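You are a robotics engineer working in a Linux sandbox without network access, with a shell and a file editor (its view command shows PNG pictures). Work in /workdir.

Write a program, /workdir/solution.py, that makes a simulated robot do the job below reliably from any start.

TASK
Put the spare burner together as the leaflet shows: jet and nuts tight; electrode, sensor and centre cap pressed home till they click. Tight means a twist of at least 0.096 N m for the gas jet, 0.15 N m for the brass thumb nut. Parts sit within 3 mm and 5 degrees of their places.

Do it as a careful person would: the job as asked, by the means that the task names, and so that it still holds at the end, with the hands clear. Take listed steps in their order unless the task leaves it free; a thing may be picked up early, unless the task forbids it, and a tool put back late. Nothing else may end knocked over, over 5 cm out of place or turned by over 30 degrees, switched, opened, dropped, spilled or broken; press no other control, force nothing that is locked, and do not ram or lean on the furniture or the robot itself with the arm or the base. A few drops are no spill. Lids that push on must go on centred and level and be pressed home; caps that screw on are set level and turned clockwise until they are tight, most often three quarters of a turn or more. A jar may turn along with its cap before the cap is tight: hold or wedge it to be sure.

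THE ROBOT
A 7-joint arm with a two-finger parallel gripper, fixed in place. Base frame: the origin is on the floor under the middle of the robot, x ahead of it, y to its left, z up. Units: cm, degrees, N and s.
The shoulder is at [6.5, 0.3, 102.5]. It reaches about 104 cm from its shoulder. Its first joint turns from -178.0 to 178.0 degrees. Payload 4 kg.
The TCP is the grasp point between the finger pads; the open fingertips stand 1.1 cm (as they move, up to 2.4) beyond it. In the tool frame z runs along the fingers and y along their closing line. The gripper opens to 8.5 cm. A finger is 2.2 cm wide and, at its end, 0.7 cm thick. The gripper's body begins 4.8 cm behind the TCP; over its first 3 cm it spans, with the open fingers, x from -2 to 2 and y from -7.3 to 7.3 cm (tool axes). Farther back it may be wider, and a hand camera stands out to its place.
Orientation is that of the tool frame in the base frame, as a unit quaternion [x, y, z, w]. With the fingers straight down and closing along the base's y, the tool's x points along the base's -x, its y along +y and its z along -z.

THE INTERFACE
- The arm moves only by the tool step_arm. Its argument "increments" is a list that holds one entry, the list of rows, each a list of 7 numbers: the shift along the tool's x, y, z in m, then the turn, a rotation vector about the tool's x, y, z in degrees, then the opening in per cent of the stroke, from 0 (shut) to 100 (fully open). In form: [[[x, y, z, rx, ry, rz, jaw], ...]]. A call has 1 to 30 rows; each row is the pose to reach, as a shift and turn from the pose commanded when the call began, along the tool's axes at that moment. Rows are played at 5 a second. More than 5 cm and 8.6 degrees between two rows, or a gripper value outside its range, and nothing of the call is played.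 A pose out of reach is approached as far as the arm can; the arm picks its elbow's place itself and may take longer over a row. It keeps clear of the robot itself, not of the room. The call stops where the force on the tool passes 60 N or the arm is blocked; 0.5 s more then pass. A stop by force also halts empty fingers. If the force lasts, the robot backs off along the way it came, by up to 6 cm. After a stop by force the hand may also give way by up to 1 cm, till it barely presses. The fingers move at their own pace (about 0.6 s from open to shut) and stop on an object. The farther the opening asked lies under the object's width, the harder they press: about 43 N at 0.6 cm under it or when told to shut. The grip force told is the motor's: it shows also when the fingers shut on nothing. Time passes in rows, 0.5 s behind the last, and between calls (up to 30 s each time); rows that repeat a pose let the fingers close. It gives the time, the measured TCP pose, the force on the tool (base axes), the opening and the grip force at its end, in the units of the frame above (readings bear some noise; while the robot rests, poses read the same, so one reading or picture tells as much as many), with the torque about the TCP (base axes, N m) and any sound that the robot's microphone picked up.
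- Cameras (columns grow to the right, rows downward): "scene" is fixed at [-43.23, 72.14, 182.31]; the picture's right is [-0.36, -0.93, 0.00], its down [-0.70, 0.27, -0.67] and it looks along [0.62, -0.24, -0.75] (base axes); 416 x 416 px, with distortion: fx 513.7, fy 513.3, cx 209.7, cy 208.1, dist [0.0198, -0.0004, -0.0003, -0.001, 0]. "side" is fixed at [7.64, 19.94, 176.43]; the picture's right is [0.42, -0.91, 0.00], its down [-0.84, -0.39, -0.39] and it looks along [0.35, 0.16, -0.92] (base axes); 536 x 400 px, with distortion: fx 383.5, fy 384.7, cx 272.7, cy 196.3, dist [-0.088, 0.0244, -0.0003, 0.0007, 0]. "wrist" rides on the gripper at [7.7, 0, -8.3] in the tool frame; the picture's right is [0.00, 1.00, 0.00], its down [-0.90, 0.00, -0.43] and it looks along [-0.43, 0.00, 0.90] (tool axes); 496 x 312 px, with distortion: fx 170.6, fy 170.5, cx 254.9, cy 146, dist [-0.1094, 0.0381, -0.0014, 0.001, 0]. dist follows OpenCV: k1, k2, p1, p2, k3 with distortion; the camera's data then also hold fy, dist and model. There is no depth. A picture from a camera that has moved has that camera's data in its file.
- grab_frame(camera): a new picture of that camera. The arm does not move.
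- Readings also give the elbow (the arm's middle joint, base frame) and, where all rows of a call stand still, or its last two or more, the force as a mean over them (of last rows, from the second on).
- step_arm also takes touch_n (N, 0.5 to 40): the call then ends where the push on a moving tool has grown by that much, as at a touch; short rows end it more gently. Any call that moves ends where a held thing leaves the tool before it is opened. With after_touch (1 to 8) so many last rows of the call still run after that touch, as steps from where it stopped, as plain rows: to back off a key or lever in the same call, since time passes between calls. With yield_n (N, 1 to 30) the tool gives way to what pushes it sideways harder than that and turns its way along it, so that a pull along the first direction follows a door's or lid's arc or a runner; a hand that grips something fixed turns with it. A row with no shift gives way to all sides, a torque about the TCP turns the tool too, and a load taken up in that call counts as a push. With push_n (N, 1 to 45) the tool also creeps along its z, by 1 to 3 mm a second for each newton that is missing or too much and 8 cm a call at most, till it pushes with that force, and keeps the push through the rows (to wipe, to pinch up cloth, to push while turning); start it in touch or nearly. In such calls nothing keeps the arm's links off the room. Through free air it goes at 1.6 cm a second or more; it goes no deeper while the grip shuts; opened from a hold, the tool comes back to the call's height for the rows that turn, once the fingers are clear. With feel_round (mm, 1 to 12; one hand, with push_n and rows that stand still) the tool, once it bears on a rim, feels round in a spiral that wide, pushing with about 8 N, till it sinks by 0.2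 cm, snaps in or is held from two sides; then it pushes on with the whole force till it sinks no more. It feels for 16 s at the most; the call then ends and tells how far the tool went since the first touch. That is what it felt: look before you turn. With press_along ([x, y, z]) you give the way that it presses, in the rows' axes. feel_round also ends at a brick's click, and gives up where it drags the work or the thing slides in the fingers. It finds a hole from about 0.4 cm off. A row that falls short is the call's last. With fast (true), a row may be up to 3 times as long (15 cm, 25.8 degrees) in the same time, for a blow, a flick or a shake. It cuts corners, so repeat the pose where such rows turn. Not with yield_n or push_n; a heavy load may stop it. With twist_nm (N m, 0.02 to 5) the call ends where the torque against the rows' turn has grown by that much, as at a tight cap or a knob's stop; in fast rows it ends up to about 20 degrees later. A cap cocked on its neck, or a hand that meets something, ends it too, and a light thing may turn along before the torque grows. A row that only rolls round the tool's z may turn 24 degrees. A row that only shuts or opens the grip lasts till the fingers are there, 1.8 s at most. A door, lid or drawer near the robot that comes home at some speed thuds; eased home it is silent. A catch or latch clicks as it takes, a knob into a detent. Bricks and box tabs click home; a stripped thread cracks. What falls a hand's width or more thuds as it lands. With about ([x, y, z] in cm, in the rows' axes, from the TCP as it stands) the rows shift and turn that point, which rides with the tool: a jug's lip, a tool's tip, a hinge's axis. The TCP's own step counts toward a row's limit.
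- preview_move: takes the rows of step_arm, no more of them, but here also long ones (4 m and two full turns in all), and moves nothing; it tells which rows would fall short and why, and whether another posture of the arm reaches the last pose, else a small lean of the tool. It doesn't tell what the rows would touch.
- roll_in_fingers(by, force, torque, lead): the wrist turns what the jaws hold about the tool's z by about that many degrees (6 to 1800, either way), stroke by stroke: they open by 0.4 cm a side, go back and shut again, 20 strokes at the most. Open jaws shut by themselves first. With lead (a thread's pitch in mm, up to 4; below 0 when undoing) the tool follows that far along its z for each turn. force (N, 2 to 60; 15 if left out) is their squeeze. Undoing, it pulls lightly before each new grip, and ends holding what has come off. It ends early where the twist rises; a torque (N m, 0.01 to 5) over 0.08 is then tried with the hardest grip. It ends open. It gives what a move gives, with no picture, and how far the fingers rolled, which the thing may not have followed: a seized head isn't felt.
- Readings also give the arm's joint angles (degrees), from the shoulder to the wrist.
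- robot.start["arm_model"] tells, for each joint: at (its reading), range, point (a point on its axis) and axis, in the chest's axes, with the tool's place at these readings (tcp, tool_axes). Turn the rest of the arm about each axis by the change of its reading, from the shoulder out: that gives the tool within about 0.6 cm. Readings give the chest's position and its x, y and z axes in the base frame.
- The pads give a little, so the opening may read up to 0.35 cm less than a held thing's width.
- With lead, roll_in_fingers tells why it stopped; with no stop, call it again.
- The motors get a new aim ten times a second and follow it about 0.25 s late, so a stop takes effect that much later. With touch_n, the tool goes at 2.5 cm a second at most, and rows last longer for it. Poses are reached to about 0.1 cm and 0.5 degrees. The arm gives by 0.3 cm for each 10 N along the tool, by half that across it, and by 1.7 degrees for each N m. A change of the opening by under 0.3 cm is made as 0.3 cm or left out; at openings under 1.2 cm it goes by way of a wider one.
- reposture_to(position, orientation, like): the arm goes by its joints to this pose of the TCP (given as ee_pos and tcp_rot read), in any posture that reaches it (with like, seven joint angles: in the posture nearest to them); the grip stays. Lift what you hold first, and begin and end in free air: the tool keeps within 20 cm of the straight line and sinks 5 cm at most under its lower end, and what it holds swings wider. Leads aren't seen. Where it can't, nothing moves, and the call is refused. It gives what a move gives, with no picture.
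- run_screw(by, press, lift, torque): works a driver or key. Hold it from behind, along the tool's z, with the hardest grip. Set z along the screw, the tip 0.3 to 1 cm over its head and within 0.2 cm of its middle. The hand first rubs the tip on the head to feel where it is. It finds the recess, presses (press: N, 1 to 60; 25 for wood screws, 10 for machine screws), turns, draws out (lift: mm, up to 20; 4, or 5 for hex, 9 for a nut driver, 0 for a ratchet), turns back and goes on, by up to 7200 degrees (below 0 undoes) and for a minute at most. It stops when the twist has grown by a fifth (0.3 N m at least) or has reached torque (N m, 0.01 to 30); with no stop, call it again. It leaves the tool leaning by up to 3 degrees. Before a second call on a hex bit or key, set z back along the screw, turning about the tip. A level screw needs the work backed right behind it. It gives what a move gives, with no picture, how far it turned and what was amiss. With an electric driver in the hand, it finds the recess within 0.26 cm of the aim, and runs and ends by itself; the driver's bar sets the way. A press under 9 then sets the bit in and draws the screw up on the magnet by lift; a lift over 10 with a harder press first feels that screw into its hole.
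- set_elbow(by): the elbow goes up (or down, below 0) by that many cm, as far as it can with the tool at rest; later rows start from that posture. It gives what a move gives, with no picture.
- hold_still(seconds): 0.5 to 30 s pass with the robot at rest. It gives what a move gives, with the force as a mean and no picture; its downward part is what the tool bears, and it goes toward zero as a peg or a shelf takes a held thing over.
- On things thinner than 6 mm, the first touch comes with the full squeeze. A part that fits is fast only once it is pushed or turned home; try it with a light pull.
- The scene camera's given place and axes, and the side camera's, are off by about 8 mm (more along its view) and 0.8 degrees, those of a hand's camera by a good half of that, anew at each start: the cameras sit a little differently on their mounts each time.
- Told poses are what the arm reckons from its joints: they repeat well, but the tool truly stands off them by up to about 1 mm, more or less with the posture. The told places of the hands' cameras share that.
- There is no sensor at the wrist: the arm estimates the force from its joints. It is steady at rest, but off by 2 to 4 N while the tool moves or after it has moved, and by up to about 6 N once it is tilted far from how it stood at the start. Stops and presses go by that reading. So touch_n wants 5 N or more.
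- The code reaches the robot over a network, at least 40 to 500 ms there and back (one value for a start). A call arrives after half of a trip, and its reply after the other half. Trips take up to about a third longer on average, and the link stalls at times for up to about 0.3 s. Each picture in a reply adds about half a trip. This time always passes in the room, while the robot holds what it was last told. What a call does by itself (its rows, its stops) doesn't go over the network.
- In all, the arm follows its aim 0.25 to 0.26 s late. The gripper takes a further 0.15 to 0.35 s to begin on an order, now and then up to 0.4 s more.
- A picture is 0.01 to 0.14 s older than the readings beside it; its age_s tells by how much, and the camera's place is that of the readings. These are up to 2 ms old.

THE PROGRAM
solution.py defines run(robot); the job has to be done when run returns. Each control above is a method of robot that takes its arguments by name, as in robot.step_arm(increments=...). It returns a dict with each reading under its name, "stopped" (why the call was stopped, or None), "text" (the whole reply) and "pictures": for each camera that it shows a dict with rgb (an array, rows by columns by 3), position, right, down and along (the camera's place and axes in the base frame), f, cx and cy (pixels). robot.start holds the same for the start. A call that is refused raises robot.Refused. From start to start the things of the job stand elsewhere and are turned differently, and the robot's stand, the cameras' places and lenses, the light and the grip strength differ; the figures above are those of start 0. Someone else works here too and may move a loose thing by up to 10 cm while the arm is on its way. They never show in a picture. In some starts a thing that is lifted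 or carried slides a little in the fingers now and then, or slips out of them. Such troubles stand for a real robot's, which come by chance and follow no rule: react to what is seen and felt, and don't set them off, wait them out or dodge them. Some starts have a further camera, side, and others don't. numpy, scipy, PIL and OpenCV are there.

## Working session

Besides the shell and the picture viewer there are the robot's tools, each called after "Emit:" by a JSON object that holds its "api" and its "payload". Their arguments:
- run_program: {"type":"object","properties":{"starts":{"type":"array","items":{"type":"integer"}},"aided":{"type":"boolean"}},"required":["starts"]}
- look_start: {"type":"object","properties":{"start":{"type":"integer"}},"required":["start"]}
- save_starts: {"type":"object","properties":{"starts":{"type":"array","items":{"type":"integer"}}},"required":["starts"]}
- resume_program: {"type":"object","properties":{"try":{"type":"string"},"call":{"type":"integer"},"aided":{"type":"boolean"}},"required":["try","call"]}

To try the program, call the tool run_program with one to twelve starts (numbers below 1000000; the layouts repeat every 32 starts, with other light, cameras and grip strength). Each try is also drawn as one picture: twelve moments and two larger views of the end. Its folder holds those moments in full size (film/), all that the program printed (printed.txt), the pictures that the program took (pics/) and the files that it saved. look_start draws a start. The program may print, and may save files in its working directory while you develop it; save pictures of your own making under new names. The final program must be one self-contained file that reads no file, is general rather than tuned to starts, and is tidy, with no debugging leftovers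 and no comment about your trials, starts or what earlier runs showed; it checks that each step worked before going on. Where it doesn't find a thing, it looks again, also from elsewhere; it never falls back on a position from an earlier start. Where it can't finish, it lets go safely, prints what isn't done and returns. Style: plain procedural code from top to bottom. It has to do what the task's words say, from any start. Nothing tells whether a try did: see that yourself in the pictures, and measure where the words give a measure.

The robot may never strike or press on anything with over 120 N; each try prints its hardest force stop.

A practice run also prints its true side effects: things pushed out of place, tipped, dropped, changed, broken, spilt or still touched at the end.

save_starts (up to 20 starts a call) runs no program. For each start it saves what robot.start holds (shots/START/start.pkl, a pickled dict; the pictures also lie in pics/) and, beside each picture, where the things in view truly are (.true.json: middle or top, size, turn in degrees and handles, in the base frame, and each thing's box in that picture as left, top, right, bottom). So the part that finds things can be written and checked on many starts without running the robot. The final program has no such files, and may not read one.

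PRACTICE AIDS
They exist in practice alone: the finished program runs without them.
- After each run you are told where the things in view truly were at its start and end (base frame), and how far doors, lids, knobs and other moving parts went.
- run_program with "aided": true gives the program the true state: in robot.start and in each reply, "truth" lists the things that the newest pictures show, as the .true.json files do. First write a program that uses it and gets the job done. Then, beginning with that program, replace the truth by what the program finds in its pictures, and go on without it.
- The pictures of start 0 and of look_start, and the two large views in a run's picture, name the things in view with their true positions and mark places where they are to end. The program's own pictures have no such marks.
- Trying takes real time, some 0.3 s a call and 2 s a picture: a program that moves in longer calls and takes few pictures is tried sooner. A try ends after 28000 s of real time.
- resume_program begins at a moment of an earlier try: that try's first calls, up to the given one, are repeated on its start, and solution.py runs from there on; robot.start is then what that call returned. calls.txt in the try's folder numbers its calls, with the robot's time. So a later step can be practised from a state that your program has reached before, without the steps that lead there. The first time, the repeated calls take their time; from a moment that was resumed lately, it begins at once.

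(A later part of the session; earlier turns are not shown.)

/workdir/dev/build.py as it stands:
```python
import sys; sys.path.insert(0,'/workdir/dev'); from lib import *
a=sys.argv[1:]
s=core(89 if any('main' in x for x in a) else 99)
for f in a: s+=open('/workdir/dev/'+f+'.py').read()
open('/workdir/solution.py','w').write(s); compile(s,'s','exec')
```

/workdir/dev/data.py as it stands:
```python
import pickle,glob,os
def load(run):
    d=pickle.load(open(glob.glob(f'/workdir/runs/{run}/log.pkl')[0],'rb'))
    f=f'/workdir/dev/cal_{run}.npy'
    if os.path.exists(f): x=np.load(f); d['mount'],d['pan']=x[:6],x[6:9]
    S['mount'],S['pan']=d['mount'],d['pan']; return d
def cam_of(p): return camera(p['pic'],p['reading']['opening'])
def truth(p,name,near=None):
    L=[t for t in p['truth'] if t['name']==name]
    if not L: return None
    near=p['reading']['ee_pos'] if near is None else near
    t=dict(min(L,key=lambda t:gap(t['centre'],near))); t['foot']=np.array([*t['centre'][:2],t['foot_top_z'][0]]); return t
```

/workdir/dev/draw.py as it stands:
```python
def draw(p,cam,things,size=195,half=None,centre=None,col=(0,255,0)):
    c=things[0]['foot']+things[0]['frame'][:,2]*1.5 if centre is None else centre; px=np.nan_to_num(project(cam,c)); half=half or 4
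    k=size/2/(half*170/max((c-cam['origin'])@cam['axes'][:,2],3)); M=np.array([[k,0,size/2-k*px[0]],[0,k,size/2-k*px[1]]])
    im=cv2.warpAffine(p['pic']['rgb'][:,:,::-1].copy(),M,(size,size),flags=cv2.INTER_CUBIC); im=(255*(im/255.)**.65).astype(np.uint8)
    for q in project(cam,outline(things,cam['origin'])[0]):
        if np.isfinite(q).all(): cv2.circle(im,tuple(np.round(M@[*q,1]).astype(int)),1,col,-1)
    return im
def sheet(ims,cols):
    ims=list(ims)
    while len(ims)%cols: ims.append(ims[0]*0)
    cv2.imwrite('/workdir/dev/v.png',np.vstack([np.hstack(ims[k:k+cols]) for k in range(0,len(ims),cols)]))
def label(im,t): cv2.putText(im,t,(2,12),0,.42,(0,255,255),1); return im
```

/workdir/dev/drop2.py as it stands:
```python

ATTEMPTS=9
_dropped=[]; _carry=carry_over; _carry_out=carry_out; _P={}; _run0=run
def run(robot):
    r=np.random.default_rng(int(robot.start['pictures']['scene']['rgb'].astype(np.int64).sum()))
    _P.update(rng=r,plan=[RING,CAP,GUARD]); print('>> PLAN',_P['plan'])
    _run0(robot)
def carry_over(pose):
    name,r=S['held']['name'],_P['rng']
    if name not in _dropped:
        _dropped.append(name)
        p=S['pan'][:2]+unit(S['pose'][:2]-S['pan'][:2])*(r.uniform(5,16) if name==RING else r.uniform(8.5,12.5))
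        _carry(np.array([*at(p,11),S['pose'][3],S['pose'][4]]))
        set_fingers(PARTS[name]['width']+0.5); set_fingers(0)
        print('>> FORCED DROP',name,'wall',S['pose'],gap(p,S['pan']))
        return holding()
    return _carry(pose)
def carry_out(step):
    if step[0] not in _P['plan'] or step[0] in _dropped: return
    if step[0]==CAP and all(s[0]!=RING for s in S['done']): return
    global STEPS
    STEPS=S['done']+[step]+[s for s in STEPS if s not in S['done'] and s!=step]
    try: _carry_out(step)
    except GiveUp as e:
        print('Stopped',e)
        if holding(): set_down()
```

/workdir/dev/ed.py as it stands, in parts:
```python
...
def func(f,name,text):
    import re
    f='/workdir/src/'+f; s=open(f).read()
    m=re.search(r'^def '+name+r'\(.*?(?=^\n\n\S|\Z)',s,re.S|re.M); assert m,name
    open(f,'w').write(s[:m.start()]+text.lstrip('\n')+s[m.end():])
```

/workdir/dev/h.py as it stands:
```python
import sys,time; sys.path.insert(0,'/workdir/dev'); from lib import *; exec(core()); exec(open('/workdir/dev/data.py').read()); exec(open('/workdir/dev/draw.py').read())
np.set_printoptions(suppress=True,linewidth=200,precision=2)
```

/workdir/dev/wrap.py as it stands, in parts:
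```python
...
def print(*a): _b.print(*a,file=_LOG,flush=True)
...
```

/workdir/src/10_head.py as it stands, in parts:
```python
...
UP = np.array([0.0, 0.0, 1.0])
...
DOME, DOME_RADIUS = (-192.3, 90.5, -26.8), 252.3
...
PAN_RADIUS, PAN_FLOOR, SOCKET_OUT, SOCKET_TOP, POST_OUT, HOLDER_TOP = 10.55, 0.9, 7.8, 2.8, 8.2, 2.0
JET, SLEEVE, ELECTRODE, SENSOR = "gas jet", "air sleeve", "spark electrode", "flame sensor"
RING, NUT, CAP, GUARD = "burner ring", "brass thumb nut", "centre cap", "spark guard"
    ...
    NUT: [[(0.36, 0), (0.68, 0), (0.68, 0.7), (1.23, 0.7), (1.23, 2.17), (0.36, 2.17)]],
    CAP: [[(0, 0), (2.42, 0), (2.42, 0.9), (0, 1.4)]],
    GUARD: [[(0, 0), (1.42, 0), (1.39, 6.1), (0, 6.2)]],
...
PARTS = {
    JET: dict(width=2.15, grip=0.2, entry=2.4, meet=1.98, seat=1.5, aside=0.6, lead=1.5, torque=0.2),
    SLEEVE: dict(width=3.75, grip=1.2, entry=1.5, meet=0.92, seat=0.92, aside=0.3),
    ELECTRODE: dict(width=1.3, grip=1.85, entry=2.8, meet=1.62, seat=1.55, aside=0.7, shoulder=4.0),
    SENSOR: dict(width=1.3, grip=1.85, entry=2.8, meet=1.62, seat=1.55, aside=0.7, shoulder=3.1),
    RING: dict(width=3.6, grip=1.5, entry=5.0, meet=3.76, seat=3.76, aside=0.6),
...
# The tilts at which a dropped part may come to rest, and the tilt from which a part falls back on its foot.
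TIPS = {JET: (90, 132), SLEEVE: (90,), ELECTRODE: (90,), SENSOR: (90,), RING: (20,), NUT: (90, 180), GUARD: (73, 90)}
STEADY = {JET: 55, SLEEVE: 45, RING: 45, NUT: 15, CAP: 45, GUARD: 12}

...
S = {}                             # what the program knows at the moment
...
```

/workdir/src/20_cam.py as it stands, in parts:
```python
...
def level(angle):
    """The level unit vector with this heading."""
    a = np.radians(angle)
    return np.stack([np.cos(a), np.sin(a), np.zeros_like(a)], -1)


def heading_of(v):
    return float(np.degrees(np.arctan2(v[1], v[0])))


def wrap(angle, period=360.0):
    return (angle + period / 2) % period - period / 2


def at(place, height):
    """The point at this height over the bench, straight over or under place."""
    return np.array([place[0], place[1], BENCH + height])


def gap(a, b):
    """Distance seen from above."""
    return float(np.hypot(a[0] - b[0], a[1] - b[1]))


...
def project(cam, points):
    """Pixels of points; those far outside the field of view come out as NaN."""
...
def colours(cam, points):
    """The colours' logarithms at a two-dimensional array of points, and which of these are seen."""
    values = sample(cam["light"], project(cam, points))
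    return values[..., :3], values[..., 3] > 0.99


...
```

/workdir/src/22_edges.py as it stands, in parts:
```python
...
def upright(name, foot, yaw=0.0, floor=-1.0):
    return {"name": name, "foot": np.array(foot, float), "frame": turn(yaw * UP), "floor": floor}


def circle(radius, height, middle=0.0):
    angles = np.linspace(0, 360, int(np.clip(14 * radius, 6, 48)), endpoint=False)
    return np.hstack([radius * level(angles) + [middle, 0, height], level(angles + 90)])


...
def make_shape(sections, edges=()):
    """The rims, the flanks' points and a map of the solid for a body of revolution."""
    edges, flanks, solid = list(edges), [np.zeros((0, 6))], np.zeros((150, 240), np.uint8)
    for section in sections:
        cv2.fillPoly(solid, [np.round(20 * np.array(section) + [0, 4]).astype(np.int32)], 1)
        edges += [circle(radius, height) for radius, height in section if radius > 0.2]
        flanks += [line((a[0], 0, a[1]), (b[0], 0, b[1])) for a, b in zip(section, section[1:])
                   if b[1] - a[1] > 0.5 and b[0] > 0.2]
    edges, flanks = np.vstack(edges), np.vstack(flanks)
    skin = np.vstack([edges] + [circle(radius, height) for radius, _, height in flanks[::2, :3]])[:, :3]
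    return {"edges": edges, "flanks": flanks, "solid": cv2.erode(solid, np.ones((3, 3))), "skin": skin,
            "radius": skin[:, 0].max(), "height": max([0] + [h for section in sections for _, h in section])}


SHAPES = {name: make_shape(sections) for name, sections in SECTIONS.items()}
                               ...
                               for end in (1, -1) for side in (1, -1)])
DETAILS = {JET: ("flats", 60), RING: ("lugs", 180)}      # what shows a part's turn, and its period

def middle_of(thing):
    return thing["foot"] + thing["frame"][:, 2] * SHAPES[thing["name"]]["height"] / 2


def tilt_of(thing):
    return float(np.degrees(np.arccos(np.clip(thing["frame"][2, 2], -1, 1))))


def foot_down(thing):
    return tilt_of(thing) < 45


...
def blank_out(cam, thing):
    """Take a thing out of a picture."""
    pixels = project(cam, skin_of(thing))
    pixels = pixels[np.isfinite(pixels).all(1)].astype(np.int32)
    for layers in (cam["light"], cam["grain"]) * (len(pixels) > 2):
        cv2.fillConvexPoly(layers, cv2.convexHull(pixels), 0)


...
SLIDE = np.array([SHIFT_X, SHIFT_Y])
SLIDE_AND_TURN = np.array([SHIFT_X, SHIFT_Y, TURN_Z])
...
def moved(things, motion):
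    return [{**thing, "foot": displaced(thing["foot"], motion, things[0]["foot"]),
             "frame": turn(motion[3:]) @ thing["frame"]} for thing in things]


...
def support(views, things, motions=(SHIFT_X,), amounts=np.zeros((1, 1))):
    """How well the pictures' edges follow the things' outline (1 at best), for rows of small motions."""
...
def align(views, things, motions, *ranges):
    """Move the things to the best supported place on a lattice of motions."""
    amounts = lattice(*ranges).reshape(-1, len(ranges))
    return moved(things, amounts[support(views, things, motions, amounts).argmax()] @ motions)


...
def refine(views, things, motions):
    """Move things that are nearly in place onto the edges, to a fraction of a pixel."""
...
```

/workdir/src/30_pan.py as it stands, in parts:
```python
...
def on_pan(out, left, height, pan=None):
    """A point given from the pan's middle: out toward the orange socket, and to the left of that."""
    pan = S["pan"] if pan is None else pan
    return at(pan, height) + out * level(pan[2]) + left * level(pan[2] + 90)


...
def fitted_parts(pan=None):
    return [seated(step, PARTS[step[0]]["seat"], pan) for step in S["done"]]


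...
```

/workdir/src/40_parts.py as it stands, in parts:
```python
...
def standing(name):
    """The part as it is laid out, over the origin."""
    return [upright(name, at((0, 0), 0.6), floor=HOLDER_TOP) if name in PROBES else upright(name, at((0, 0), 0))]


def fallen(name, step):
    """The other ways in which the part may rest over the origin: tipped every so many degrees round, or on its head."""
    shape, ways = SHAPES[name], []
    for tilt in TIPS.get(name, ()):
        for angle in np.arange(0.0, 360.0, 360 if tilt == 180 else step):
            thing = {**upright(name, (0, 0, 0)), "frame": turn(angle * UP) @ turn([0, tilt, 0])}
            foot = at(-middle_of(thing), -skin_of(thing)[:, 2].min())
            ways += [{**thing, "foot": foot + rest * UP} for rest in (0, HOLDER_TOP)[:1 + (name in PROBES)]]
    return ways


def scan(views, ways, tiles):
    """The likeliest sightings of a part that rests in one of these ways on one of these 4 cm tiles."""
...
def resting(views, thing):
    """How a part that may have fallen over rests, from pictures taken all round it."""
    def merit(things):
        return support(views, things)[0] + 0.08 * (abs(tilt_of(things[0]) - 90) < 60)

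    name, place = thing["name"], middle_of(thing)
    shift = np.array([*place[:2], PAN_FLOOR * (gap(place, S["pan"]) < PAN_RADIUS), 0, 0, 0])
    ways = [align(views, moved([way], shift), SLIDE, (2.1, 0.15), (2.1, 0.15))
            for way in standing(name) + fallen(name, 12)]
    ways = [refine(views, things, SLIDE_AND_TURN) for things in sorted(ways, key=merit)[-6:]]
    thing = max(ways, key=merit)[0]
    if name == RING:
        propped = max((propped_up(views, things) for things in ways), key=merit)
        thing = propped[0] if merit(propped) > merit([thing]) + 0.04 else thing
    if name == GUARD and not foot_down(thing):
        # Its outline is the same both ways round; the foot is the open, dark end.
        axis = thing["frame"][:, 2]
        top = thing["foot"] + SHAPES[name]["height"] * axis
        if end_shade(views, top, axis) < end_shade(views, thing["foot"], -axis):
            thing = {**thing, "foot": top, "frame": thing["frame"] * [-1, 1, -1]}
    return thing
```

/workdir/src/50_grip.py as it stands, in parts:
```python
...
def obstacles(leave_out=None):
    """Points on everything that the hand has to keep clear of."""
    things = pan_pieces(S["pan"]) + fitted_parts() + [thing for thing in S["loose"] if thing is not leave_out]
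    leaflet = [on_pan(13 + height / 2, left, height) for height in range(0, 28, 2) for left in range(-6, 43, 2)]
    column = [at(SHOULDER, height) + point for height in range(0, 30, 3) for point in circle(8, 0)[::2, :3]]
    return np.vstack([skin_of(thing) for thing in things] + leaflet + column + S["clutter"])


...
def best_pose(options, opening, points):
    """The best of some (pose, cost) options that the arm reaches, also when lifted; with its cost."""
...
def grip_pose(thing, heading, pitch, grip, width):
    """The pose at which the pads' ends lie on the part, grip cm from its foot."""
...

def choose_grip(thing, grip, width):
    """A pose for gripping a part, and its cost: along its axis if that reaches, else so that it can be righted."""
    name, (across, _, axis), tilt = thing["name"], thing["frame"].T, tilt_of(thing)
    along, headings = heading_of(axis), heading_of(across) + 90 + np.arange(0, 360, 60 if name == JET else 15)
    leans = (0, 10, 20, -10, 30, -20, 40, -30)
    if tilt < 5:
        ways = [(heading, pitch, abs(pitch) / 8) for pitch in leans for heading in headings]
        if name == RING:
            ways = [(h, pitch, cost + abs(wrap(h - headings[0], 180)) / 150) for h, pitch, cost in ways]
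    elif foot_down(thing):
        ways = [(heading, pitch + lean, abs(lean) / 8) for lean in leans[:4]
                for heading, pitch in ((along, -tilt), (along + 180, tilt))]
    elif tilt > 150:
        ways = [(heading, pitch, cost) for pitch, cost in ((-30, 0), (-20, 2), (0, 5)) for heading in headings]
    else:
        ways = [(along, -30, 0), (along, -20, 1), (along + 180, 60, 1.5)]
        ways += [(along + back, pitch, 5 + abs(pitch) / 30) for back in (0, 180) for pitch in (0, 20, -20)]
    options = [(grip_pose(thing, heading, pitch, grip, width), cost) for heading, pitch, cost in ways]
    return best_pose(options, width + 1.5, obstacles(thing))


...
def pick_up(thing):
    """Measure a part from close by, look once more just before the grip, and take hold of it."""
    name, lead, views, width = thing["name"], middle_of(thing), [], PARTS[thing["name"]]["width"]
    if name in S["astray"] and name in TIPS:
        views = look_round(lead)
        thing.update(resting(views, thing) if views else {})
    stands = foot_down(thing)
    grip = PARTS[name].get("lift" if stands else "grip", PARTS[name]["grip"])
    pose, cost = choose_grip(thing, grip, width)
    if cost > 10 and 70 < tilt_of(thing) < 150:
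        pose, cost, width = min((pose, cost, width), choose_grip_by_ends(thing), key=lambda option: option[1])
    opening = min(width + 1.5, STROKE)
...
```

```bash
cd /workdir && sed -i "s/if l.startswith('=='): step=l.split(\"'\")\[1\]/if l.startswith('=='): step=l.split(\"'\")[1] if \"'\" in l else l[3:].strip()/" dev/t5.py && python3 dev/t5.py; grep -h "left the tool" runs/027*/log.txt | cut -c1-330
```

```text
018_start1 as jet travel moved 0.0 up 7.4, r 26.5 -> off 0.4 r 26.2 tilt 0
018_start31 mb nut carry_over moved 0.1 up 2.0, r 20.5 -> off 0.2 r 20.4 tilt 0
018_start31 mb nut travel moved 0.0 up 8.1, r 20.5 -> off 5.2 r 25.1 tilt 180
018_start31 mb nut travel moved 0.0 up 8.1, r 25.1 -> off 6.8 r 21.2 tilt 90
018_start9 as jet feel_into_place moved 19.2 up 3.4, r 0.2 -> off 0.3 r 0.2 tilt 0
020_start17 mb nut sink moved 20.8 up 6.0, r 7.7 -> off 0.3 r 7.7 tilt 0
020_start23 mb nut travel moved 0.1 up 8.2, r 32.4 -> off 4.4 r 35.0 tilt 180
021_start8   moved 0.0 up 2.0, r 17.6 -> None
023_start14 sleeve travel moved 8.8 up 7.3, r 17.2 -> off 4.6 r 21.7 tilt 0
023_start29 re cap travel moved 0.1 up 8.2, r 20.3 -> off 0.2 r 20.5 tilt 0
023_start30 mb nut travel moved 0.1 up 8.2, r 20.6 -> off 4.3 r 21.5 tilt 180
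023_start30 re cap travel moved 0.1 up 8.2, r 27.1 -> off 0.0 r 27.0 tilt 0
026_start66 r ring travel moved 10.0 up 7.7, r 10.9 -> off 3.2 r 14.1 tilt 20
026_start66 mb nut travel moved 0.0 up 7.7, r 25.3 -> off 2.3 r 23.2 tilt 90
026_start66 mb nut travel moved 0.1 up 2.1, r 24.2 -> off 0.0 r 24.2 tilt 0
026_start72 sleeve travel moved 6.8 up 7.4, r 17.9 -> off 9.3 r 25.1 tilt 180
026_start72 mb nut travel moved 0.5 up 8.2, r 22.9 -> off 1.9 r 24.8 tilt 90
026_start75 mb nut carry_over moved 0.1 up 2.0, r 19.8 -> off 0.1 r 19.8 tilt 0
027_start82 r ring carry_over moved 0.1 up 2.0, r 21.2 -> off 0.2 r 21.3 tilt 0
027_start82 mb nut travel moved 0.8 up 8.2, r 22.2 -> off 3.6 r 19.9 tilt 180
027_start86 as jet travel moved 11.9 up 7.3, r 14.3 -> off 5.5 r 12.4 tilt 132
027_start88 mb nut carry_over moved 0.1 up 2.1, r 20.7 -> off 0.1 r 20.6 tilt 0
027_start90 re cap carry_over moved 0.1 up 2.0, r 22.6 -> off 0.2 r 22.7 tilt 0
75
  #235 carry_over t=347.2 p=[25.52, 69.07, 80.01] h=132.5 F=[-0.3, 0.5, -0.4] o=2.52 g=0.1 q3,7=-10,61 ['stopped in row 3: the held thing left the tool; the commanded pose is now the measured one']
  #367 travel t=667.6 p=[29.58, 33.61, 85.15] h=-44.6 F=[-1.6, -1.7, -1.8] o=0.0 g=27.5 q3,7=12,-91 ['stopped in row 1: the held thing left the tool; the commanded pose is now the measured one']
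  #69 travel t=120.5 p=[35.54, 39.06, 83.93] h=107.8 F=[1.9, -0.2, 0.0] o=0.0 g=26.0 q3,7=2,57 ['stopped in row 6: the held thing left the tool; the commanded pose is now the measured one']
  #321 carry_over t=459.3 p=[20.22, 35.12, 78.97] h=90.2 F=[0.3, -0.2, -0.3] o=0.0 g=19.0 q3,7=-11,10 ['stopped in row 3: the held thing left the tool; the commanded pose is now the measured one']
  #383 carry_over t=1017.9 p=[49.36, 28.06, 78.47] h=-29.8 F=[0.7, 0.5, -1.1] o=3.72 g=0.1 q3,7=8,-56 ['stopped in row 3: the held thing left the tool; the commanded pose is now the measured one']
```

```bash
cd /workdir && awk '/^== .*ring/,/^== .*nut/' runs/028_start0/log.txt | grep -v "look_from\|travel \|set_elbow\|look_round\|^     [^b]" | cut -c1-250 | sed -n 12,52p
cat > dev/t5.py <<'E'
exec(open('/workdir/dev/h.py').read())
ims=[]
def crop(p,cam,c,half,size=260):
    px=np.nan_to_num(project(cam,c)); k=size/2/(half*170/max((c-cam['origin'])@cam['axes'][:,2],3)); M=np.array([[k,0,size/2-k*px[0]],[0,k,size/2-k*px[1]]])
    im=cv2.warpAffine(p['pic']['rgb'][:,:,::-1].copy(),M,(size,size),flags=cv2.INTER_CUBIC); return (255*(im/255.)**.6).astype(np.uint8)
for run,name,half,cond,tag,n in (('028_start0',RING,11,lambda t:t['tilt']>3,'look_round',2),('028_start0',RING,11,lambda t:t['tilt']>3,'pick_up',2),('028_start1',CAP,3.5,lambda t:t['tilt']>170,'pick_up',2),('028_start10',CAP,3.5,lambda t:t['tilt']>170,'pick_up',2),('028_start10',CAP,3.5,lambda t:t['tilt']<2,'pick_up',2),('028_start2',CAP,4.5,lambda t:t['tilt']>2,'pick_up',3),('028_start4',CAP,4.5,lambda t:t['tilt']>2,'pick_up',2),('028_start3',GUARD,6,lambda t:t['tilt']>3,'look_round',3),('028_start5',GUARD,6,lambda t:t['tilt']>3,'look_round',2)):
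    d=load(run); k=0
    for i,p in enumerate(d['pics']):
        t=truth(p,name) if p['truth'] else None
        if t and cond(t) and p['tag'].startswith(tag) and k<n and gap(p['pic']['position'],t['centre'])<17:
            k+=1; ims.append(label(crop(p,cam_of(p),np.array(t['centre']),half),f"{run[9:]}:{i} tilt {t['tilt']}"))
sheet(ims,5)
E
python3 dev/t5.py
```

```text
  #70 pic[18] pick_up
>> support burner ring 1 0.60
  #71 descend t=102.1 p=[21.51, 63.09, 77.81] h=120.3 F=[2.4, -1.2, 2.0] o=5.13 g=0.1 q3,7=2,45 
  #72 set_fingers t=104.2 p=[21.52, 63.06, 77.84] h=120.2 F=[1.6, -3.5, 0.9] o=3.6 g=42.6 q3,7=2,45 
>> close_on  -> True 
>> pick_up [burner ring@[21.5  63.09 74.  ] ax[0. 0. 1.] yaw30.3 s0.62] -> True TRUE [21.5, 63.1, 75.5] yaw 30.0 tilt 0
>> choose_placing  -> [[39.75 48.31 81.6  44.79  0.  ], 0.19] 
  #73 carry_over t=105.4 p=[21.47, 63.06, 79.81] h=120.2 F=[1.7, -2.6, -5.0] o=3.6 g=42.9 q3,7=2,45 
  #77 set_fingers t=110.8 p=[33.61, 53.4, 85.27] h=120.6 F=[1.7, -2.3, -1.8] o=4.11 g=0.1 q3,7=-0,58 
  #78 set_fingers t=111.8 p=[33.61, 53.4, 85.27] h=120.6 F=[1.7, -2.3, -1.8] o=0.0 g=23.7 q3,7=-0,58 
>> FORCED DROP burner ring wall [ 33.57  53.35  85.24 120.28   0.  ] 7.976440476047311
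>> carry_over  -> False 
>> support pan 1 0.57
>> pan_has_moved  -> False [39.78 48.34 44.92]
>> survey  -> None 
     brass thumb nut@[18.9  40.04 74.  ] ax[0. 0. 1.] yaw0.0 s0.71 TRUE [18.8, 40.0, 75.1] yaw -175.0 tilt 0
     brass thumb nut@[56.  29.4 74. ] ax[0. 0. 1.] yaw0.0 s0.70 TRUE [55.9, 29.4, 75.1] yaw 164.0 tilt 0
     burner ring@[33.61 51.06 74.9 ] ax[0. 0. 1.] yaw0.0 s0.58 TRUE [33.6, 51.1, 77.3] yaw 24.0 tilt 7
>> resting  -> burner ring@[33.37 51.09 75.79] ax[ 0.16 -0.06  0.99] yaw48.3 TRUE [33.6, 51.1, 77.3] yaw 24.0 tilt 7
>> choose_grip  -> [[ 33.79  50.92  79.6  159.09   9.76], 12.34] 
  #143 pic[35] pick_up
>> choose_grip  -> [[ 33.84  50.92  79.6  158.7    9.76], 12.27] 
>> support burner ring 1 0.72
  #146 pic[36] pick_up
>> support burner ring 1 0.55
  #147 descend t=230.1 p=[33.82, 51.02, 80.98] h=158.8 F=[2.5, -2.1, 2.8] o=5.07 g=0.0 q3,7=-8,104 ["stopped in row 6: TOUCH"]
  #148 descend t=231.3 p=[33.83, 51.05, 80.97] h=158.7 F=[1.9, -2.6, 2.0] o=5.13 g=0.1 q3,7=-8,104 ["stopped in row 3: TOUCH"]
  #149 close_on t=232.3 p=[33.83, 50.96, 82.53] h=158.6 F=[2.7, -2.2, -0.3] o=5.07 g=0.0 q3,7=-8,103 
>> close_on  -> False 
>> pick_up [burner ring@[33.39 51.09 75.79] ax[ 0.16 -0.06  0.99] yaw-156.2 s0.58] -> False TRUE [33.6, 51.1, 77.3] yaw 24.0 tilt 7
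>> support pan 1 0.58
>> pan_has_moved  -> False [39.78 48.34 44.92]
>> survey  -> None 
     brass thumb nut@[18.9  40.04 74.  ] ax[0. 0. 1.] yaw0.0 s0.74 TRUE [18.8, 40.0, 75.1] yaw -175.0 tilt 0
     brass thumb nut@[55.92 29.4  74.  ] ax[0. 0. 1.] yaw0.0 s0.73 TRUE [55.9, 29.4, 75.1] yaw 164.0 tilt 0
     burner ring@[33.51 51.08 74.9 ] ax[0. 0. 1.] yaw0.0 s0.54 TRUE [33.6, 51.1, 77.3] yaw 24.0 tilt 7
>> resting  -> burner ring@[33.37 51.11 75.68] ax[ 0.12 -0.05  0.99] yaw0.3 TRUE [33.6, 51.1, 77.3] yaw 24.0 tilt 7
>> choose_grip  -> [[ 33.7   50.96  79.5  156.27   7.73], 12.40] 
  #214 pic[53] pick_up
>> choose_grip  -> [[ 33.78  50.95  79.5  156.01   7.73], 12.29] 
>> support burner ring 1 0.76
```

View /workdir/dev/v.png

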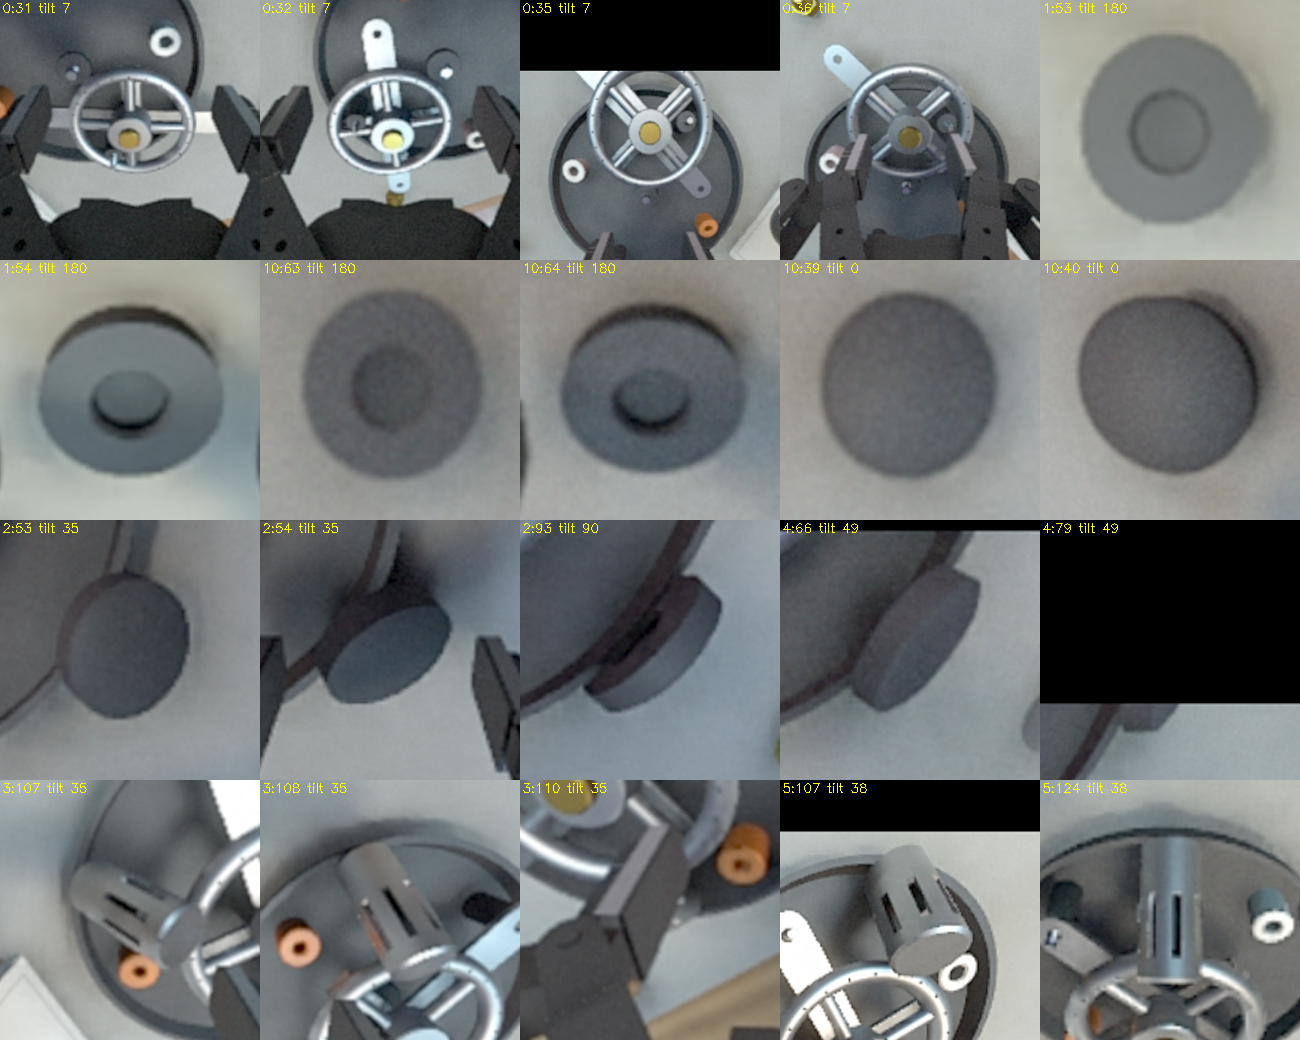

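```bash
cd /workdir && cat > dev/t2.py <<'E'
import sys; sys.path.insert(0,'/workdir/dev'); from ed import *
sub('10_head.py','''TIPS = {JET: (90, 132), SLEEVE: (90,), ELECTRODE: (90,), SENSOR: (90,), RING: (20,), NUT: (90, 180), GUARD: (73, 90)}''',
'''TIPS = {JET: (90, 132), SLEEVE: (90,), ELECTRODE: (90,), SENSOR: (90,), RING: (20,), NUT: (90, 180),
        CAP: (40, 90, 140, 180), GUARD: (38, 73, 90)}''')
sub('10_head.py','CAP: [[(0, 0), (2.42, 0), (2.42, 0.9), (0, 1.4)]],','CAP: [[(0, 0.6), (1.0, 0.6), (1.0, 0), (2.42, 0), (2.42, 0.9), (0, 1.4)]],')
sub('40_parts.py','    if name == RING:\n        propped','    if name in (RING, CAP, GUARD):\n        propped')
sub('40_parts.py','for tilt in TIPS.get(name, ()):','for tilt in TIPS[name]:')
sub('50_grip.py','if name in S["astray"] and name in TIPS:','if name in S["astray"]:')
func('50_grip.py','choose_grip','''
def choose_grip(thing, grip, width):
    """A pose for gripping a part, and its cost: along its axis if that reaches, else so that it can be righted."""
    name, (across, _, axis) = thing["name"], thing["frame"].T
    headings = heading_of(across) + 90 + np.arange(0, 360, 60 if name == JET else 15)
    if foot_down(thing):
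        ahead, aside = (np.degrees(np.arcsin(level(headings + side) @ axis)) for side in (0, 90))
        costs = abs(aside) / 3 + (name == RING) * abs(wrap(headings - headings[0], 180)) / 150
        ways = [(heading, lean - slant, cost + abs(lean) / 8) for lean in (0, 10, 20, -10, 30, -20, 40, -30)
                for heading, slant, cost in zip(headings, ahead, costs)]
        ways = [way for way in ways if -40 < way[1] < 60]
    elif tilt_of(thing) > 150:
        ways = [(heading, pitch, cost) for pitch, cost in ((-30, 0), (-20, 2), (0, 5)) for heading in headings]
    else:
        along = heading_of(axis)
        ways = [(along, -30, 0), (along, -20, 1), (along + 180, 60, 1.5)]
        ways += [(along + back, pitch, 5 + abs(pitch) / 30) for back in (0, 180) for pitch in (0, 20, -20)]
    options = [(grip_pose(thing, heading, pitch, grip, width), cost) for heading, pitch, cost in ways]
    return best_pose(options, width + 1.5, obstacles(thing))
''')
E
python3 dev/t2.py
cat > dev/t3.py <<'E'
exec(open('/workdir/dev/h.py').read())
from multiprocessing import Pool
def job(a):
    cv2.setNumThreads(1)
    run,name,cond=a; d=load(run); P=d['pics']; cond=eval('lambda t:'+cond)
    ok=[i for i,p in enumerate(P) if p['truth'] and truth(p,name) and cond(truth(p,name)['tilt'])]
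    t=truth(P[ok[0]],name); c=np.array(t['centre']); ok=[i for i in ok if gap(truth(P[i],name)['centre'],c)<.15]
    S.update(P[ok[0]]['state']); S['false leads']=[]; S['dome']=on_pan(*DOME)
    sv=[cam_of(P[i]) for i in ok if 'survey' in P[i]['tag']][:12]
    for cam in sv:
        for th in fitted_parts(): blank_out(cam,th)
    inside=gap(c,S['pan'])<PAN_RADIUS
    tiles=[at(c,PAN_FLOOR*inside)+[x,y,0] for x in(-2.5,1.5) for y in (-2.5,1.5)]; t0=time.time()
    s=max(scan(sv,standing(name)+fallen(name,15 if SHAPES[name]['height']>3 else 30),tiles)+[{'score':0}],key=lambda s:s['score']); dt=time.time()-t0
    if 'foot' not in s: return f'{run} {name} none'
    views=[cam_of(P[i]) for i in ok if 'look_round' in P[i]['tag']][:4]; kind='round'
    if not views:
        kind='survey'; views=[cam_of(P[i]) for i in ok if 'survey' in P[i]['tag']][:12]
        views=[v for v in sorted(views,key=lambda v:gap(v['origin'],c)) if colours(v,c[None,None])[1].all()][:4]
    b=resting(views,s); e=lambda x:np.linalg.norm(middle_of(x)-t['centre'])
    S['loose']=[x for x in S['loose'] if x['name']!=name]; S['pose']=np.array([*c,40,0])
    pose,cost=choose_grip(b,PARTS[name]['grip'],PARTS[name]['width'])
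    return f"{run} {name[-5:]} true {t['tilt']} r{gap(c,S['pan']):.1f} scan {s['score']:.2f} {tilt_of(s):.0f} e{e(s):.2f} ({dt:.1f}s) | {kind} {tilt_of(b):.0f} e{e(b):.2f} s{support(views,[b])[0]:.2f} grip {pose} {cost:.1f}"
cases=[(f'028_start{k}',CAP,'t>170') for k in (1,3,5,9,10)]+[('028_start2',CAP,'30<t<40'),('028_start2',CAP,'80<t<100'),('028_start4',CAP,'40<t<60'),('028_start4',CAP,'80<t<100'),('028_start9',CAP,'130<t<150'),('028_start1',CAP,'t<2'),('028_start3',CAP,'t<2'),('028_start8',CAP,'t<2')]
cases+=[(f'028_start{k}',GUARD,'30<t<50') for k in (3,5,6)]+[('024_start42',GUARD,'30<t<50'),('028_start0',RING,'t>3'),('028_start9',RING,'t>3'),('028_start2',RING,'t>3')]
with Pool(2) as pool: print('\n'.join(pool.map(job,cases,1)))
E
OMP_NUM_THREADS=1 python3 dev/t3.py
```

```text
028_start1 e cap true 180 r16.5 scan 0.77 0 e0.17 (1.5s) | survey 12 e0.21 s0.84 grip [ 37.85  37.16  76.62  90.01 -11.94] 0.3
028_start3 e cap true 180 r15.6 scan 0.80 0 e0.08 (0.9s) | survey 0 e0.09 s0.80 grip [42.91 -3.43 76.41 30.    0.  ] 0.0
028_start5 e cap true 180 r16.8 scan 0.76 0 e0.12 (1.4s) | survey 0 e0.09 s0.77 grip [ 45.18 -12.82  76.41  30.     0.  ] 0.0
028_start9 e cap true 180 r16.8 scan 0.61 0 e0.16 (0.8s) | survey 17 e0.24 s0.67 grip [ 54.04  27.38  76.66 -62.9   16.85] 0.8
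028_start10 e cap true 180 r17.2 scan 0.78 0 e0.17 (0.9s) | survey 11 e0.32 s0.81 grip [ 42.15  36.42  76.7   34.94 -11.37] 0.2
028_start2 e cap true 35 r12.0 scan 0.52 40 e0.21 (1.5s) | survey 35 e0.13 s0.65 grip [ 42.46  26.13  77.63 102.05  35.11] 0.6
028_start2 e cap true 90 r11.3 scan 0.32 90 e0.16 (0.8s) | round 90 e0.15 s0.47 grip [ 40.88  26.52  78.06 -82.57 -30.  ] 0.5
028_start4 e cap true 49 r11.1 scan 0.39 40 e0.44 (1.1s) | survey 44 e0.28 s0.53 grip [ 44.2   32.25  77.97 105.58  33.73] 2.3
028_start4 e cap true 90 r11.9 scan 0.58 90 e0.45 (0.9s) | round 89 e0.25 s0.60 grip [ 43.05  31.41  77.99 -58.44 -20.  ] 1.5
028_start9 e cap true 140 r12.0 scan 0.56 40 e0.40 (0.9s) | round 140 e0.18 s0.62 grip [ 57.54  34.7   77.51 125.55   0.  ] 5.4
028_start1 e cap true 0 r19.9 scan 0.81 0 e0.10 (1.0s) | round 0 e0.34 s0.76 grip [39.44 33.47 76.41 45.    0.  ] 0.1
028_start3 e cap true 0 r29.1 scan 0.69 0 e0.26 (0.8s) | round 60 e1.34 s0.41 grip [ 34.28 -11.9   77.14  78.95 -30.  ] 0.2
028_start8 e cap true 0 r20.1 scan 0.52 0 e0.86 (0.8s) | round 140 e3.85 s0.00 grip [ 29.9   24.96  77.31 -72.   -30.  ] 0.4
028_start3 guard true 35 r7.7 scan 0.63 38 e0.08 (1.5s) | round 38 e0.17 s0.43 grip [ 56.17   6.45  81.97 -33.42  38.  ] 0.3
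028_start5 guard true 38 r7.9 scan 0.50 38 e0.12 (2.2s) | round 38 e0.13 s0.53 grip [ 47.65  -1.64  81.97  45.7  -38.  ] 0.0
028_start6 guard true 41 r7.8 scan 0.44 38 e0.17 (0.7s) | round 107 e5.43 s0.33 grip [ 39.34  47.7   76.22  73.76 -20.  ] 13.3
024_start42 guard true 42 r7.8 scan 0.38 38 e0.30 (1.5s) | round 41 e0.14 s0.58 grip [ 45.21  51.21  82.16 -42.14  40.97] 1.2
028_start0  ring true 7 r6.8 scan 0.57 0 e0.87 (1.7s) | round 10 e0.10 s0.59 grip [ 33.72  50.9   79.6  123.96   7.8 ] 2.4
028_start9  ring true 7 r6.2 scan 0.55 0 e0.87 (1.2s) | round 8 e0.19 s0.58 grip [ 43.85  45.71  79.49 135.18   6.98] 2.3
028_start2  ring true 35 r5.5 scan 0.40 20 e0.32 (1.1s) | round 34 e0.20 s0.49 grip [ 36.38  41.88  81.43 142.34  33.91] 1.3
```

```bash
cd /workdir && cat > dev/t3.py <<'E'
exec(open('/workdir/dev/h.py').read())
SHAPES['recess']=make_shape([],[circle(1.0,0)])
up=[]
for run in sorted(glob.glob('/workdir/runs/02[678]*')):
    run=os.path.basename(run); d=load(run); P=d['pics']; k=0
    for i,p in enumerate(P[:-1]):
        if not(p['tag'].startswith('pick_up') and P[i+1]['tag'].startswith('pick_up')) or not p['truth']: continue
        t=truth(p,CAP)
        if not t or gap(t['centre'],p['pic']['position'])>2 or 3<t['tilt']<177: continue
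        k+=1
        if k>3: break
        views=[cam_of(p),cam_of(P[i+1])]; r=[]
        for way in (standing(CAP)[0],fallen(CAP,30)[-1]):
            th=moved([way],np.array([*t['centre'][:2],0,0,0,0])); th=refine(views,align(views,th,SLIDE,(.45,.15),(.45,.15)),SLIDE)
            r.append([support([v],th)[0] for v in views])
        rec=[support([v],[{**th[0],'name':'recess'}])[0] for v in views]
        if t['tilt']>90: print(run,i,t['tilt'],np.array(r).ravel(),np.array(rec))
        else: up.append([*np.array(r).ravel(),*rec])
up=np.array(up); print(len(up),up.min(0),np.median(up,0),up.max(0),(up[:,0:2].sum(1)-up[:,2:4].sum(1)).min())
E
OMP_NUM_THREADS=1 python3 dev/t3.py
```

```text
028_start1 53 180 [0.56 0.55 0.54 0.59] [0.35 0.36]
028_start1 58 180 [0.49 0.57 0.46 0.66] [0.27 0.38]
028_start10 63 180 [0.55 0.62 0.44 0.64] [0.19 0.37]
028_start3 53 180 [0.65 0.53 0.51 0.66] [0.29 0.3 ]
028_start3 58 180 [0.57 0.67 0.55 0.68] [0.32 0.37]
028_start5 53 180 [0.65 0.49 0.55 0.57] [0.34 0.29]
028_start5 58 180 [0.61 0.56 0.58 0.66] [0.37 0.4 ]
028_start9 89 180 [0.45 0.55 0.44 0.56] [0.26 0.31]
028_start9 94 180 [0.67 0.45 0.48 0.59] [0.24 0.33]
41 [ 0.2   0.    0.17 -0.01 -0.02 -0.03] [ 0.68  0.74  0.42  0.56 -0.    0.  ] [0.7  0.76 0.45 0.58 0.03 0.12] 0.07483773353028322
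```

```bash
cd /workdir && cat > dev/t2.py <<'E'
import sys; sys.path.insert(0,'/workdir/dev'); from ed import *
sub('22_edges.py','''DETAILS = {JET''','''SHAPES["hollow"] = {**SHAPES[CAP], "edges": circle(1.0, 0), "flanks": np.zeros((0, 6))}
DETAILS = {JET''')
sub('40_parts.py','''        return support(views, things)[0] + 0.08 * (abs(tilt_of(things[0]) - 90) < 60)
''','''        # The cap's outline is much alike both ways up; the hollow in its underside tells.
        hollow = support(views, [{**things[0], "name": "hollow"}])[0] if name == CAP else 0
        return support(views, things)[0] + 0.6 * hollow + 0.08 * (abs(tilt_of(things[0]) - 90) < 60)
''')
sub('40_parts.py','merit([thing]) + 0.04','merit([thing]) + 0.06')
E
python3 dev/t2.py
cat > dev/t3.py <<'E'
exec(open('/workdir/dev/h.py').read())
from multiprocessing import Pool
def job(run):
    cv2.setNumThreads(1); out=[]
    d=load(run); P=d['pics']; k=0
    for i,p in enumerate(P[:-1]):
        if not(p['tag'].startswith('pick_up') and P[i+1]['tag'].startswith('pick_up')) or not p['truth']: continue
        t=truth(p,CAP)
        if not t or gap(t['centre'],p['pic']['position'])>2: continue
        k+=1
        if k>3: break
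        views=[cam_of(p),cam_of(P[i+1])]; b=resting(views,upright(CAP,at(t['centre'],0)+[.3,.2,0]))
        out.append(f"{t['tilt']}->{tilt_of(b):.0f}/{np.linalg.norm(middle_of(b)-t['centre']):.1f}")
    return ' '.join(out)
with Pool(2) as pool: print(' '.join(pool.map(job,[os.path.basename(r) for r in sorted(glob.glob('/workdir/runs/02[78]*'))],1)))
E
OMP_NUM_THREADS=1 python3 dev/t3.py
```

```text
0->0/0.1 0->0/0.2 0->0/0.0 0->0/0.1 0->0/0.1 0->0/0.0 0->0/0.1 0->0/0.2 0->0/0.2 0->0/0.1 0->0/0.0 0->0/0.1 0->0/0.1  0->0/0.1 180->180/0.5 180->178/0.1 0->40/1.4 0->0/0.1 180->179/0.1 0->0/0.1 0->128/2.2 0->129/2.3 0->0/0.1 35->36/0.2 0->0/0.2 180->165/0.1 180->180/0.5 0->0/0.1 49->46/0.3 0->0/0.1 180->158/0.1 180->180/0.5 0->0/0.1 0->14/0.3 0->0/0.1 23->25/0.2 23->24/0.2 0->0/0.0 0->72/3.1 0->0/0.1 180->177/0.1 180->176/0.2
```

```bash
cd /workdir && cat > dev/t3.py <<'E'
exec(open('/workdir/dev/h.py').read())
ims=[]
for run,i in (('028_start1',53),('028_start3',53),('028_start5',53),('028_start10',63)):
    d=load(run); P=d['pics']; p=P[i]; t=truth(p,CAP); views=[cam_of(p),cam_of(P[i+1])]
    th=moved([fallen(CAP,30)[-1]],np.array([*t['centre'][:2],0,0,0,0])); f=refine(views,align(views,th,SLIDE,(2.1,.15),(2.1,.15)),SLIDE_AND_TURN)
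    print(t,middle_of(f[0]),support(views,th),support(views,f))
    for q,v in zip((p,P[i+1]),views): ims+=[draw(q,v,th,size=320,half=3.6,centre=np.array(t['centre'])),]
sheet(ims,4)
E
OMP_NUM_THREADS=1 python3 dev/t3.py
```

```text
{'name': 'centre cap', 'centre': [37.9, 37.0, 74.7], 'size': [4.8, 4.8, 1.4], 'yaw': -55.0, 'tilt': 180, 'foot_top_z': [74.0, 75.4], 'foot': array([37.9, 37. , 74. ])} [37.8  36.81 74.2 ] [0.48] [0.61]
{'name': 'centre cap', 'centre': [43.0, -3.4, 74.7], 'size': [4.8, 4.8, 1.4], 'yaw': -84.0, 'tilt': 180, 'foot_top_z': [74.0, 75.4], 'foot': array([43. , -3.4, 74. ])} [42.75 -3.45 74.2 ] [0.52] [0.64]
{'name': 'centre cap', 'centre': [45.1, -12.8, 74.7], 'size': [4.8, 4.8, 1.4], 'yaw': -33.0, 'tilt': 180, 'foot_top_z': [74.0, 75.4], 'foot': array([ 45.1, -12.8,  74. ])} [ 44.99 -12.8   74.2 ] [0.53] [0.61]
{'name': 'centre cap', 'centre': [41.9, 36.3, 74.7], 'size': [4.8, 4.8, 1.4], 'yaw': 20.0, 'tilt': 180, 'foot_top_z': [74.0, 75.4], 'foot': array([41.9, 36.3, 74. ])} [41.92 36.14 74.2 ] [0.52] [0.59]
```

View /workdir/dev/v.png

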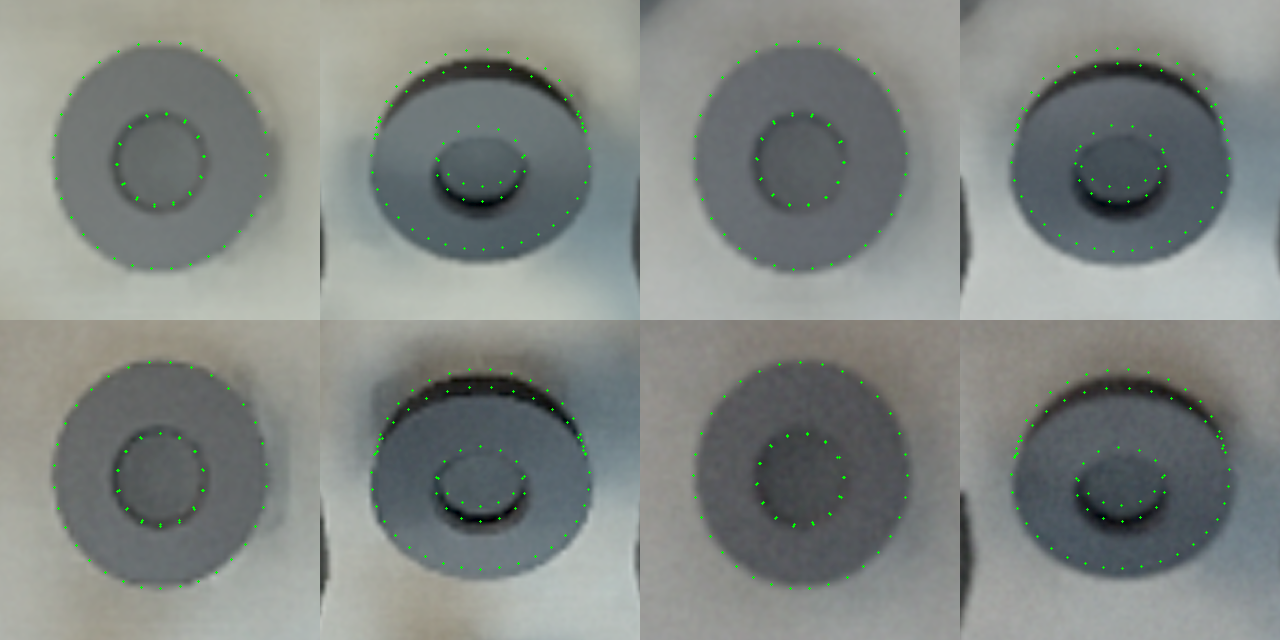

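```bash
cd /workdir && cat > dev/t2.py <<'E'
import sys; sys.path.insert(0,'/workdir/dev'); from ed import *
sub('22_edges.py','''    skin = np.vstack([edges] + [circle(radius, height) for radius, _, height in flanks[::2, :3]])[:, :3]
    return {"edges": edges, "flanks": flanks, "solid": cv2.erode(solid, np.ones((3, 3))), "skin": skin,
            "radius": skin[:, 0].max(), "height": max([0] + [h for section in sections for _, h in section])}
''','''    top = max([0] + [height for section in sections for _, height in section])
    skin = np.vstack([edges] + [circle(radius, height) for radius, _, height in flanks[::2, :3]])[:, :3]
    return {"edges": edges, "flanks": flanks, "solid": cv2.erode(solid, np.ones((3, 3))),
            "skin": np.vstack([skin, top * UP]), "radius": skin[:, 0].max(), "height": top}
''')
E
python3 dev/t2.py
cat > dev/t3.py <<'E'
exec(open('/workdir/dev/h.py').read())
from multiprocessing import Pool
def job(run):
    cv2.setNumThreads(1); out=[]
    d=load(run); P=d['pics']; k=0
    for i,p in enumerate(P[:-1]):
        if not(p['tag'].startswith('pick_up') and P[i+1]['tag'].startswith('pick_up')) or not p['truth']: continue
        t=truth(p,CAP)
        if not t or gap(t['centre'],p['pic']['position'])>2 or gap(t['centre'],P[i+1]['reading']['ee_pos'])>2 or gap(t['centre'],truth(P[i+1],CAP)['centre'])>.2: continue
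        k+=1
        if k>3: break
        views=[cam_of(p),cam_of(P[i+1])]; b=resting(views,upright(CAP,at(t['centre'],0)+[.3,.2,0]))
        out.append(f"{t['tilt']}->{tilt_of(b):.0f}/{np.linalg.norm(middle_of(b)-t['centre']):.1f}"+(f'({run},{i})' if abs(t['tilt']-tilt_of(b))>5 else ''))
    return ' '.join(out)
with Pool(2) as pool: print(' '.join(pool.map(job,[os.path.basename(r) for r in sorted(glob.glob('/workdir/runs/02[78]*'))],1)))
E
OMP_NUM_THREADS=1 python3 dev/t3.py
```

```text
0->0/0.1 0->0/0.2 0->0/0.0 0->0/0.1 0->0/0.1 0->0/0.0 0->0/0.1 0->0/0.2 0->0/0.2 0->0/0.1 0->0/0.0 0->0/0.1 0->0/0.1  0->0/0.1 180->180/0.0 180->180/0.0 0->0/0.1 180->180/0.1 180->180/0.1 0->0/0.1 0->128/2.2(028_start11,63) 0->129/2.3(028_start11,77) 0->0/0.1 35->36/0.2 0->0/0.2 180->180/0.1 180->180/0.0 0->0/0.1 49->46/0.3 0->0/0.1 180->180/0.1 180->180/0.0 0->0/0.1 0->14/0.3(028_start6,53) 0->0/0.1 23->25/0.2 23->24/0.2 0->0/0.0 0->72/3.1(028_start8,53) 0->0/0.1 180->180/0.1 180->180/0.1
```

```bash
cd /workdir && sed -i -e 's/^ATTEMPTS=9/ATTEMPTS=7/' -e 's/    if name not in _dropped:/    if name not in _dropped and name!=RING:/' -e 's/r.uniform(8.5,12.5)/r.uniform(7.5,13)/' dev/drop2.py && python3 dev/build.py drop2 wrap
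```

```text
(no output)
```

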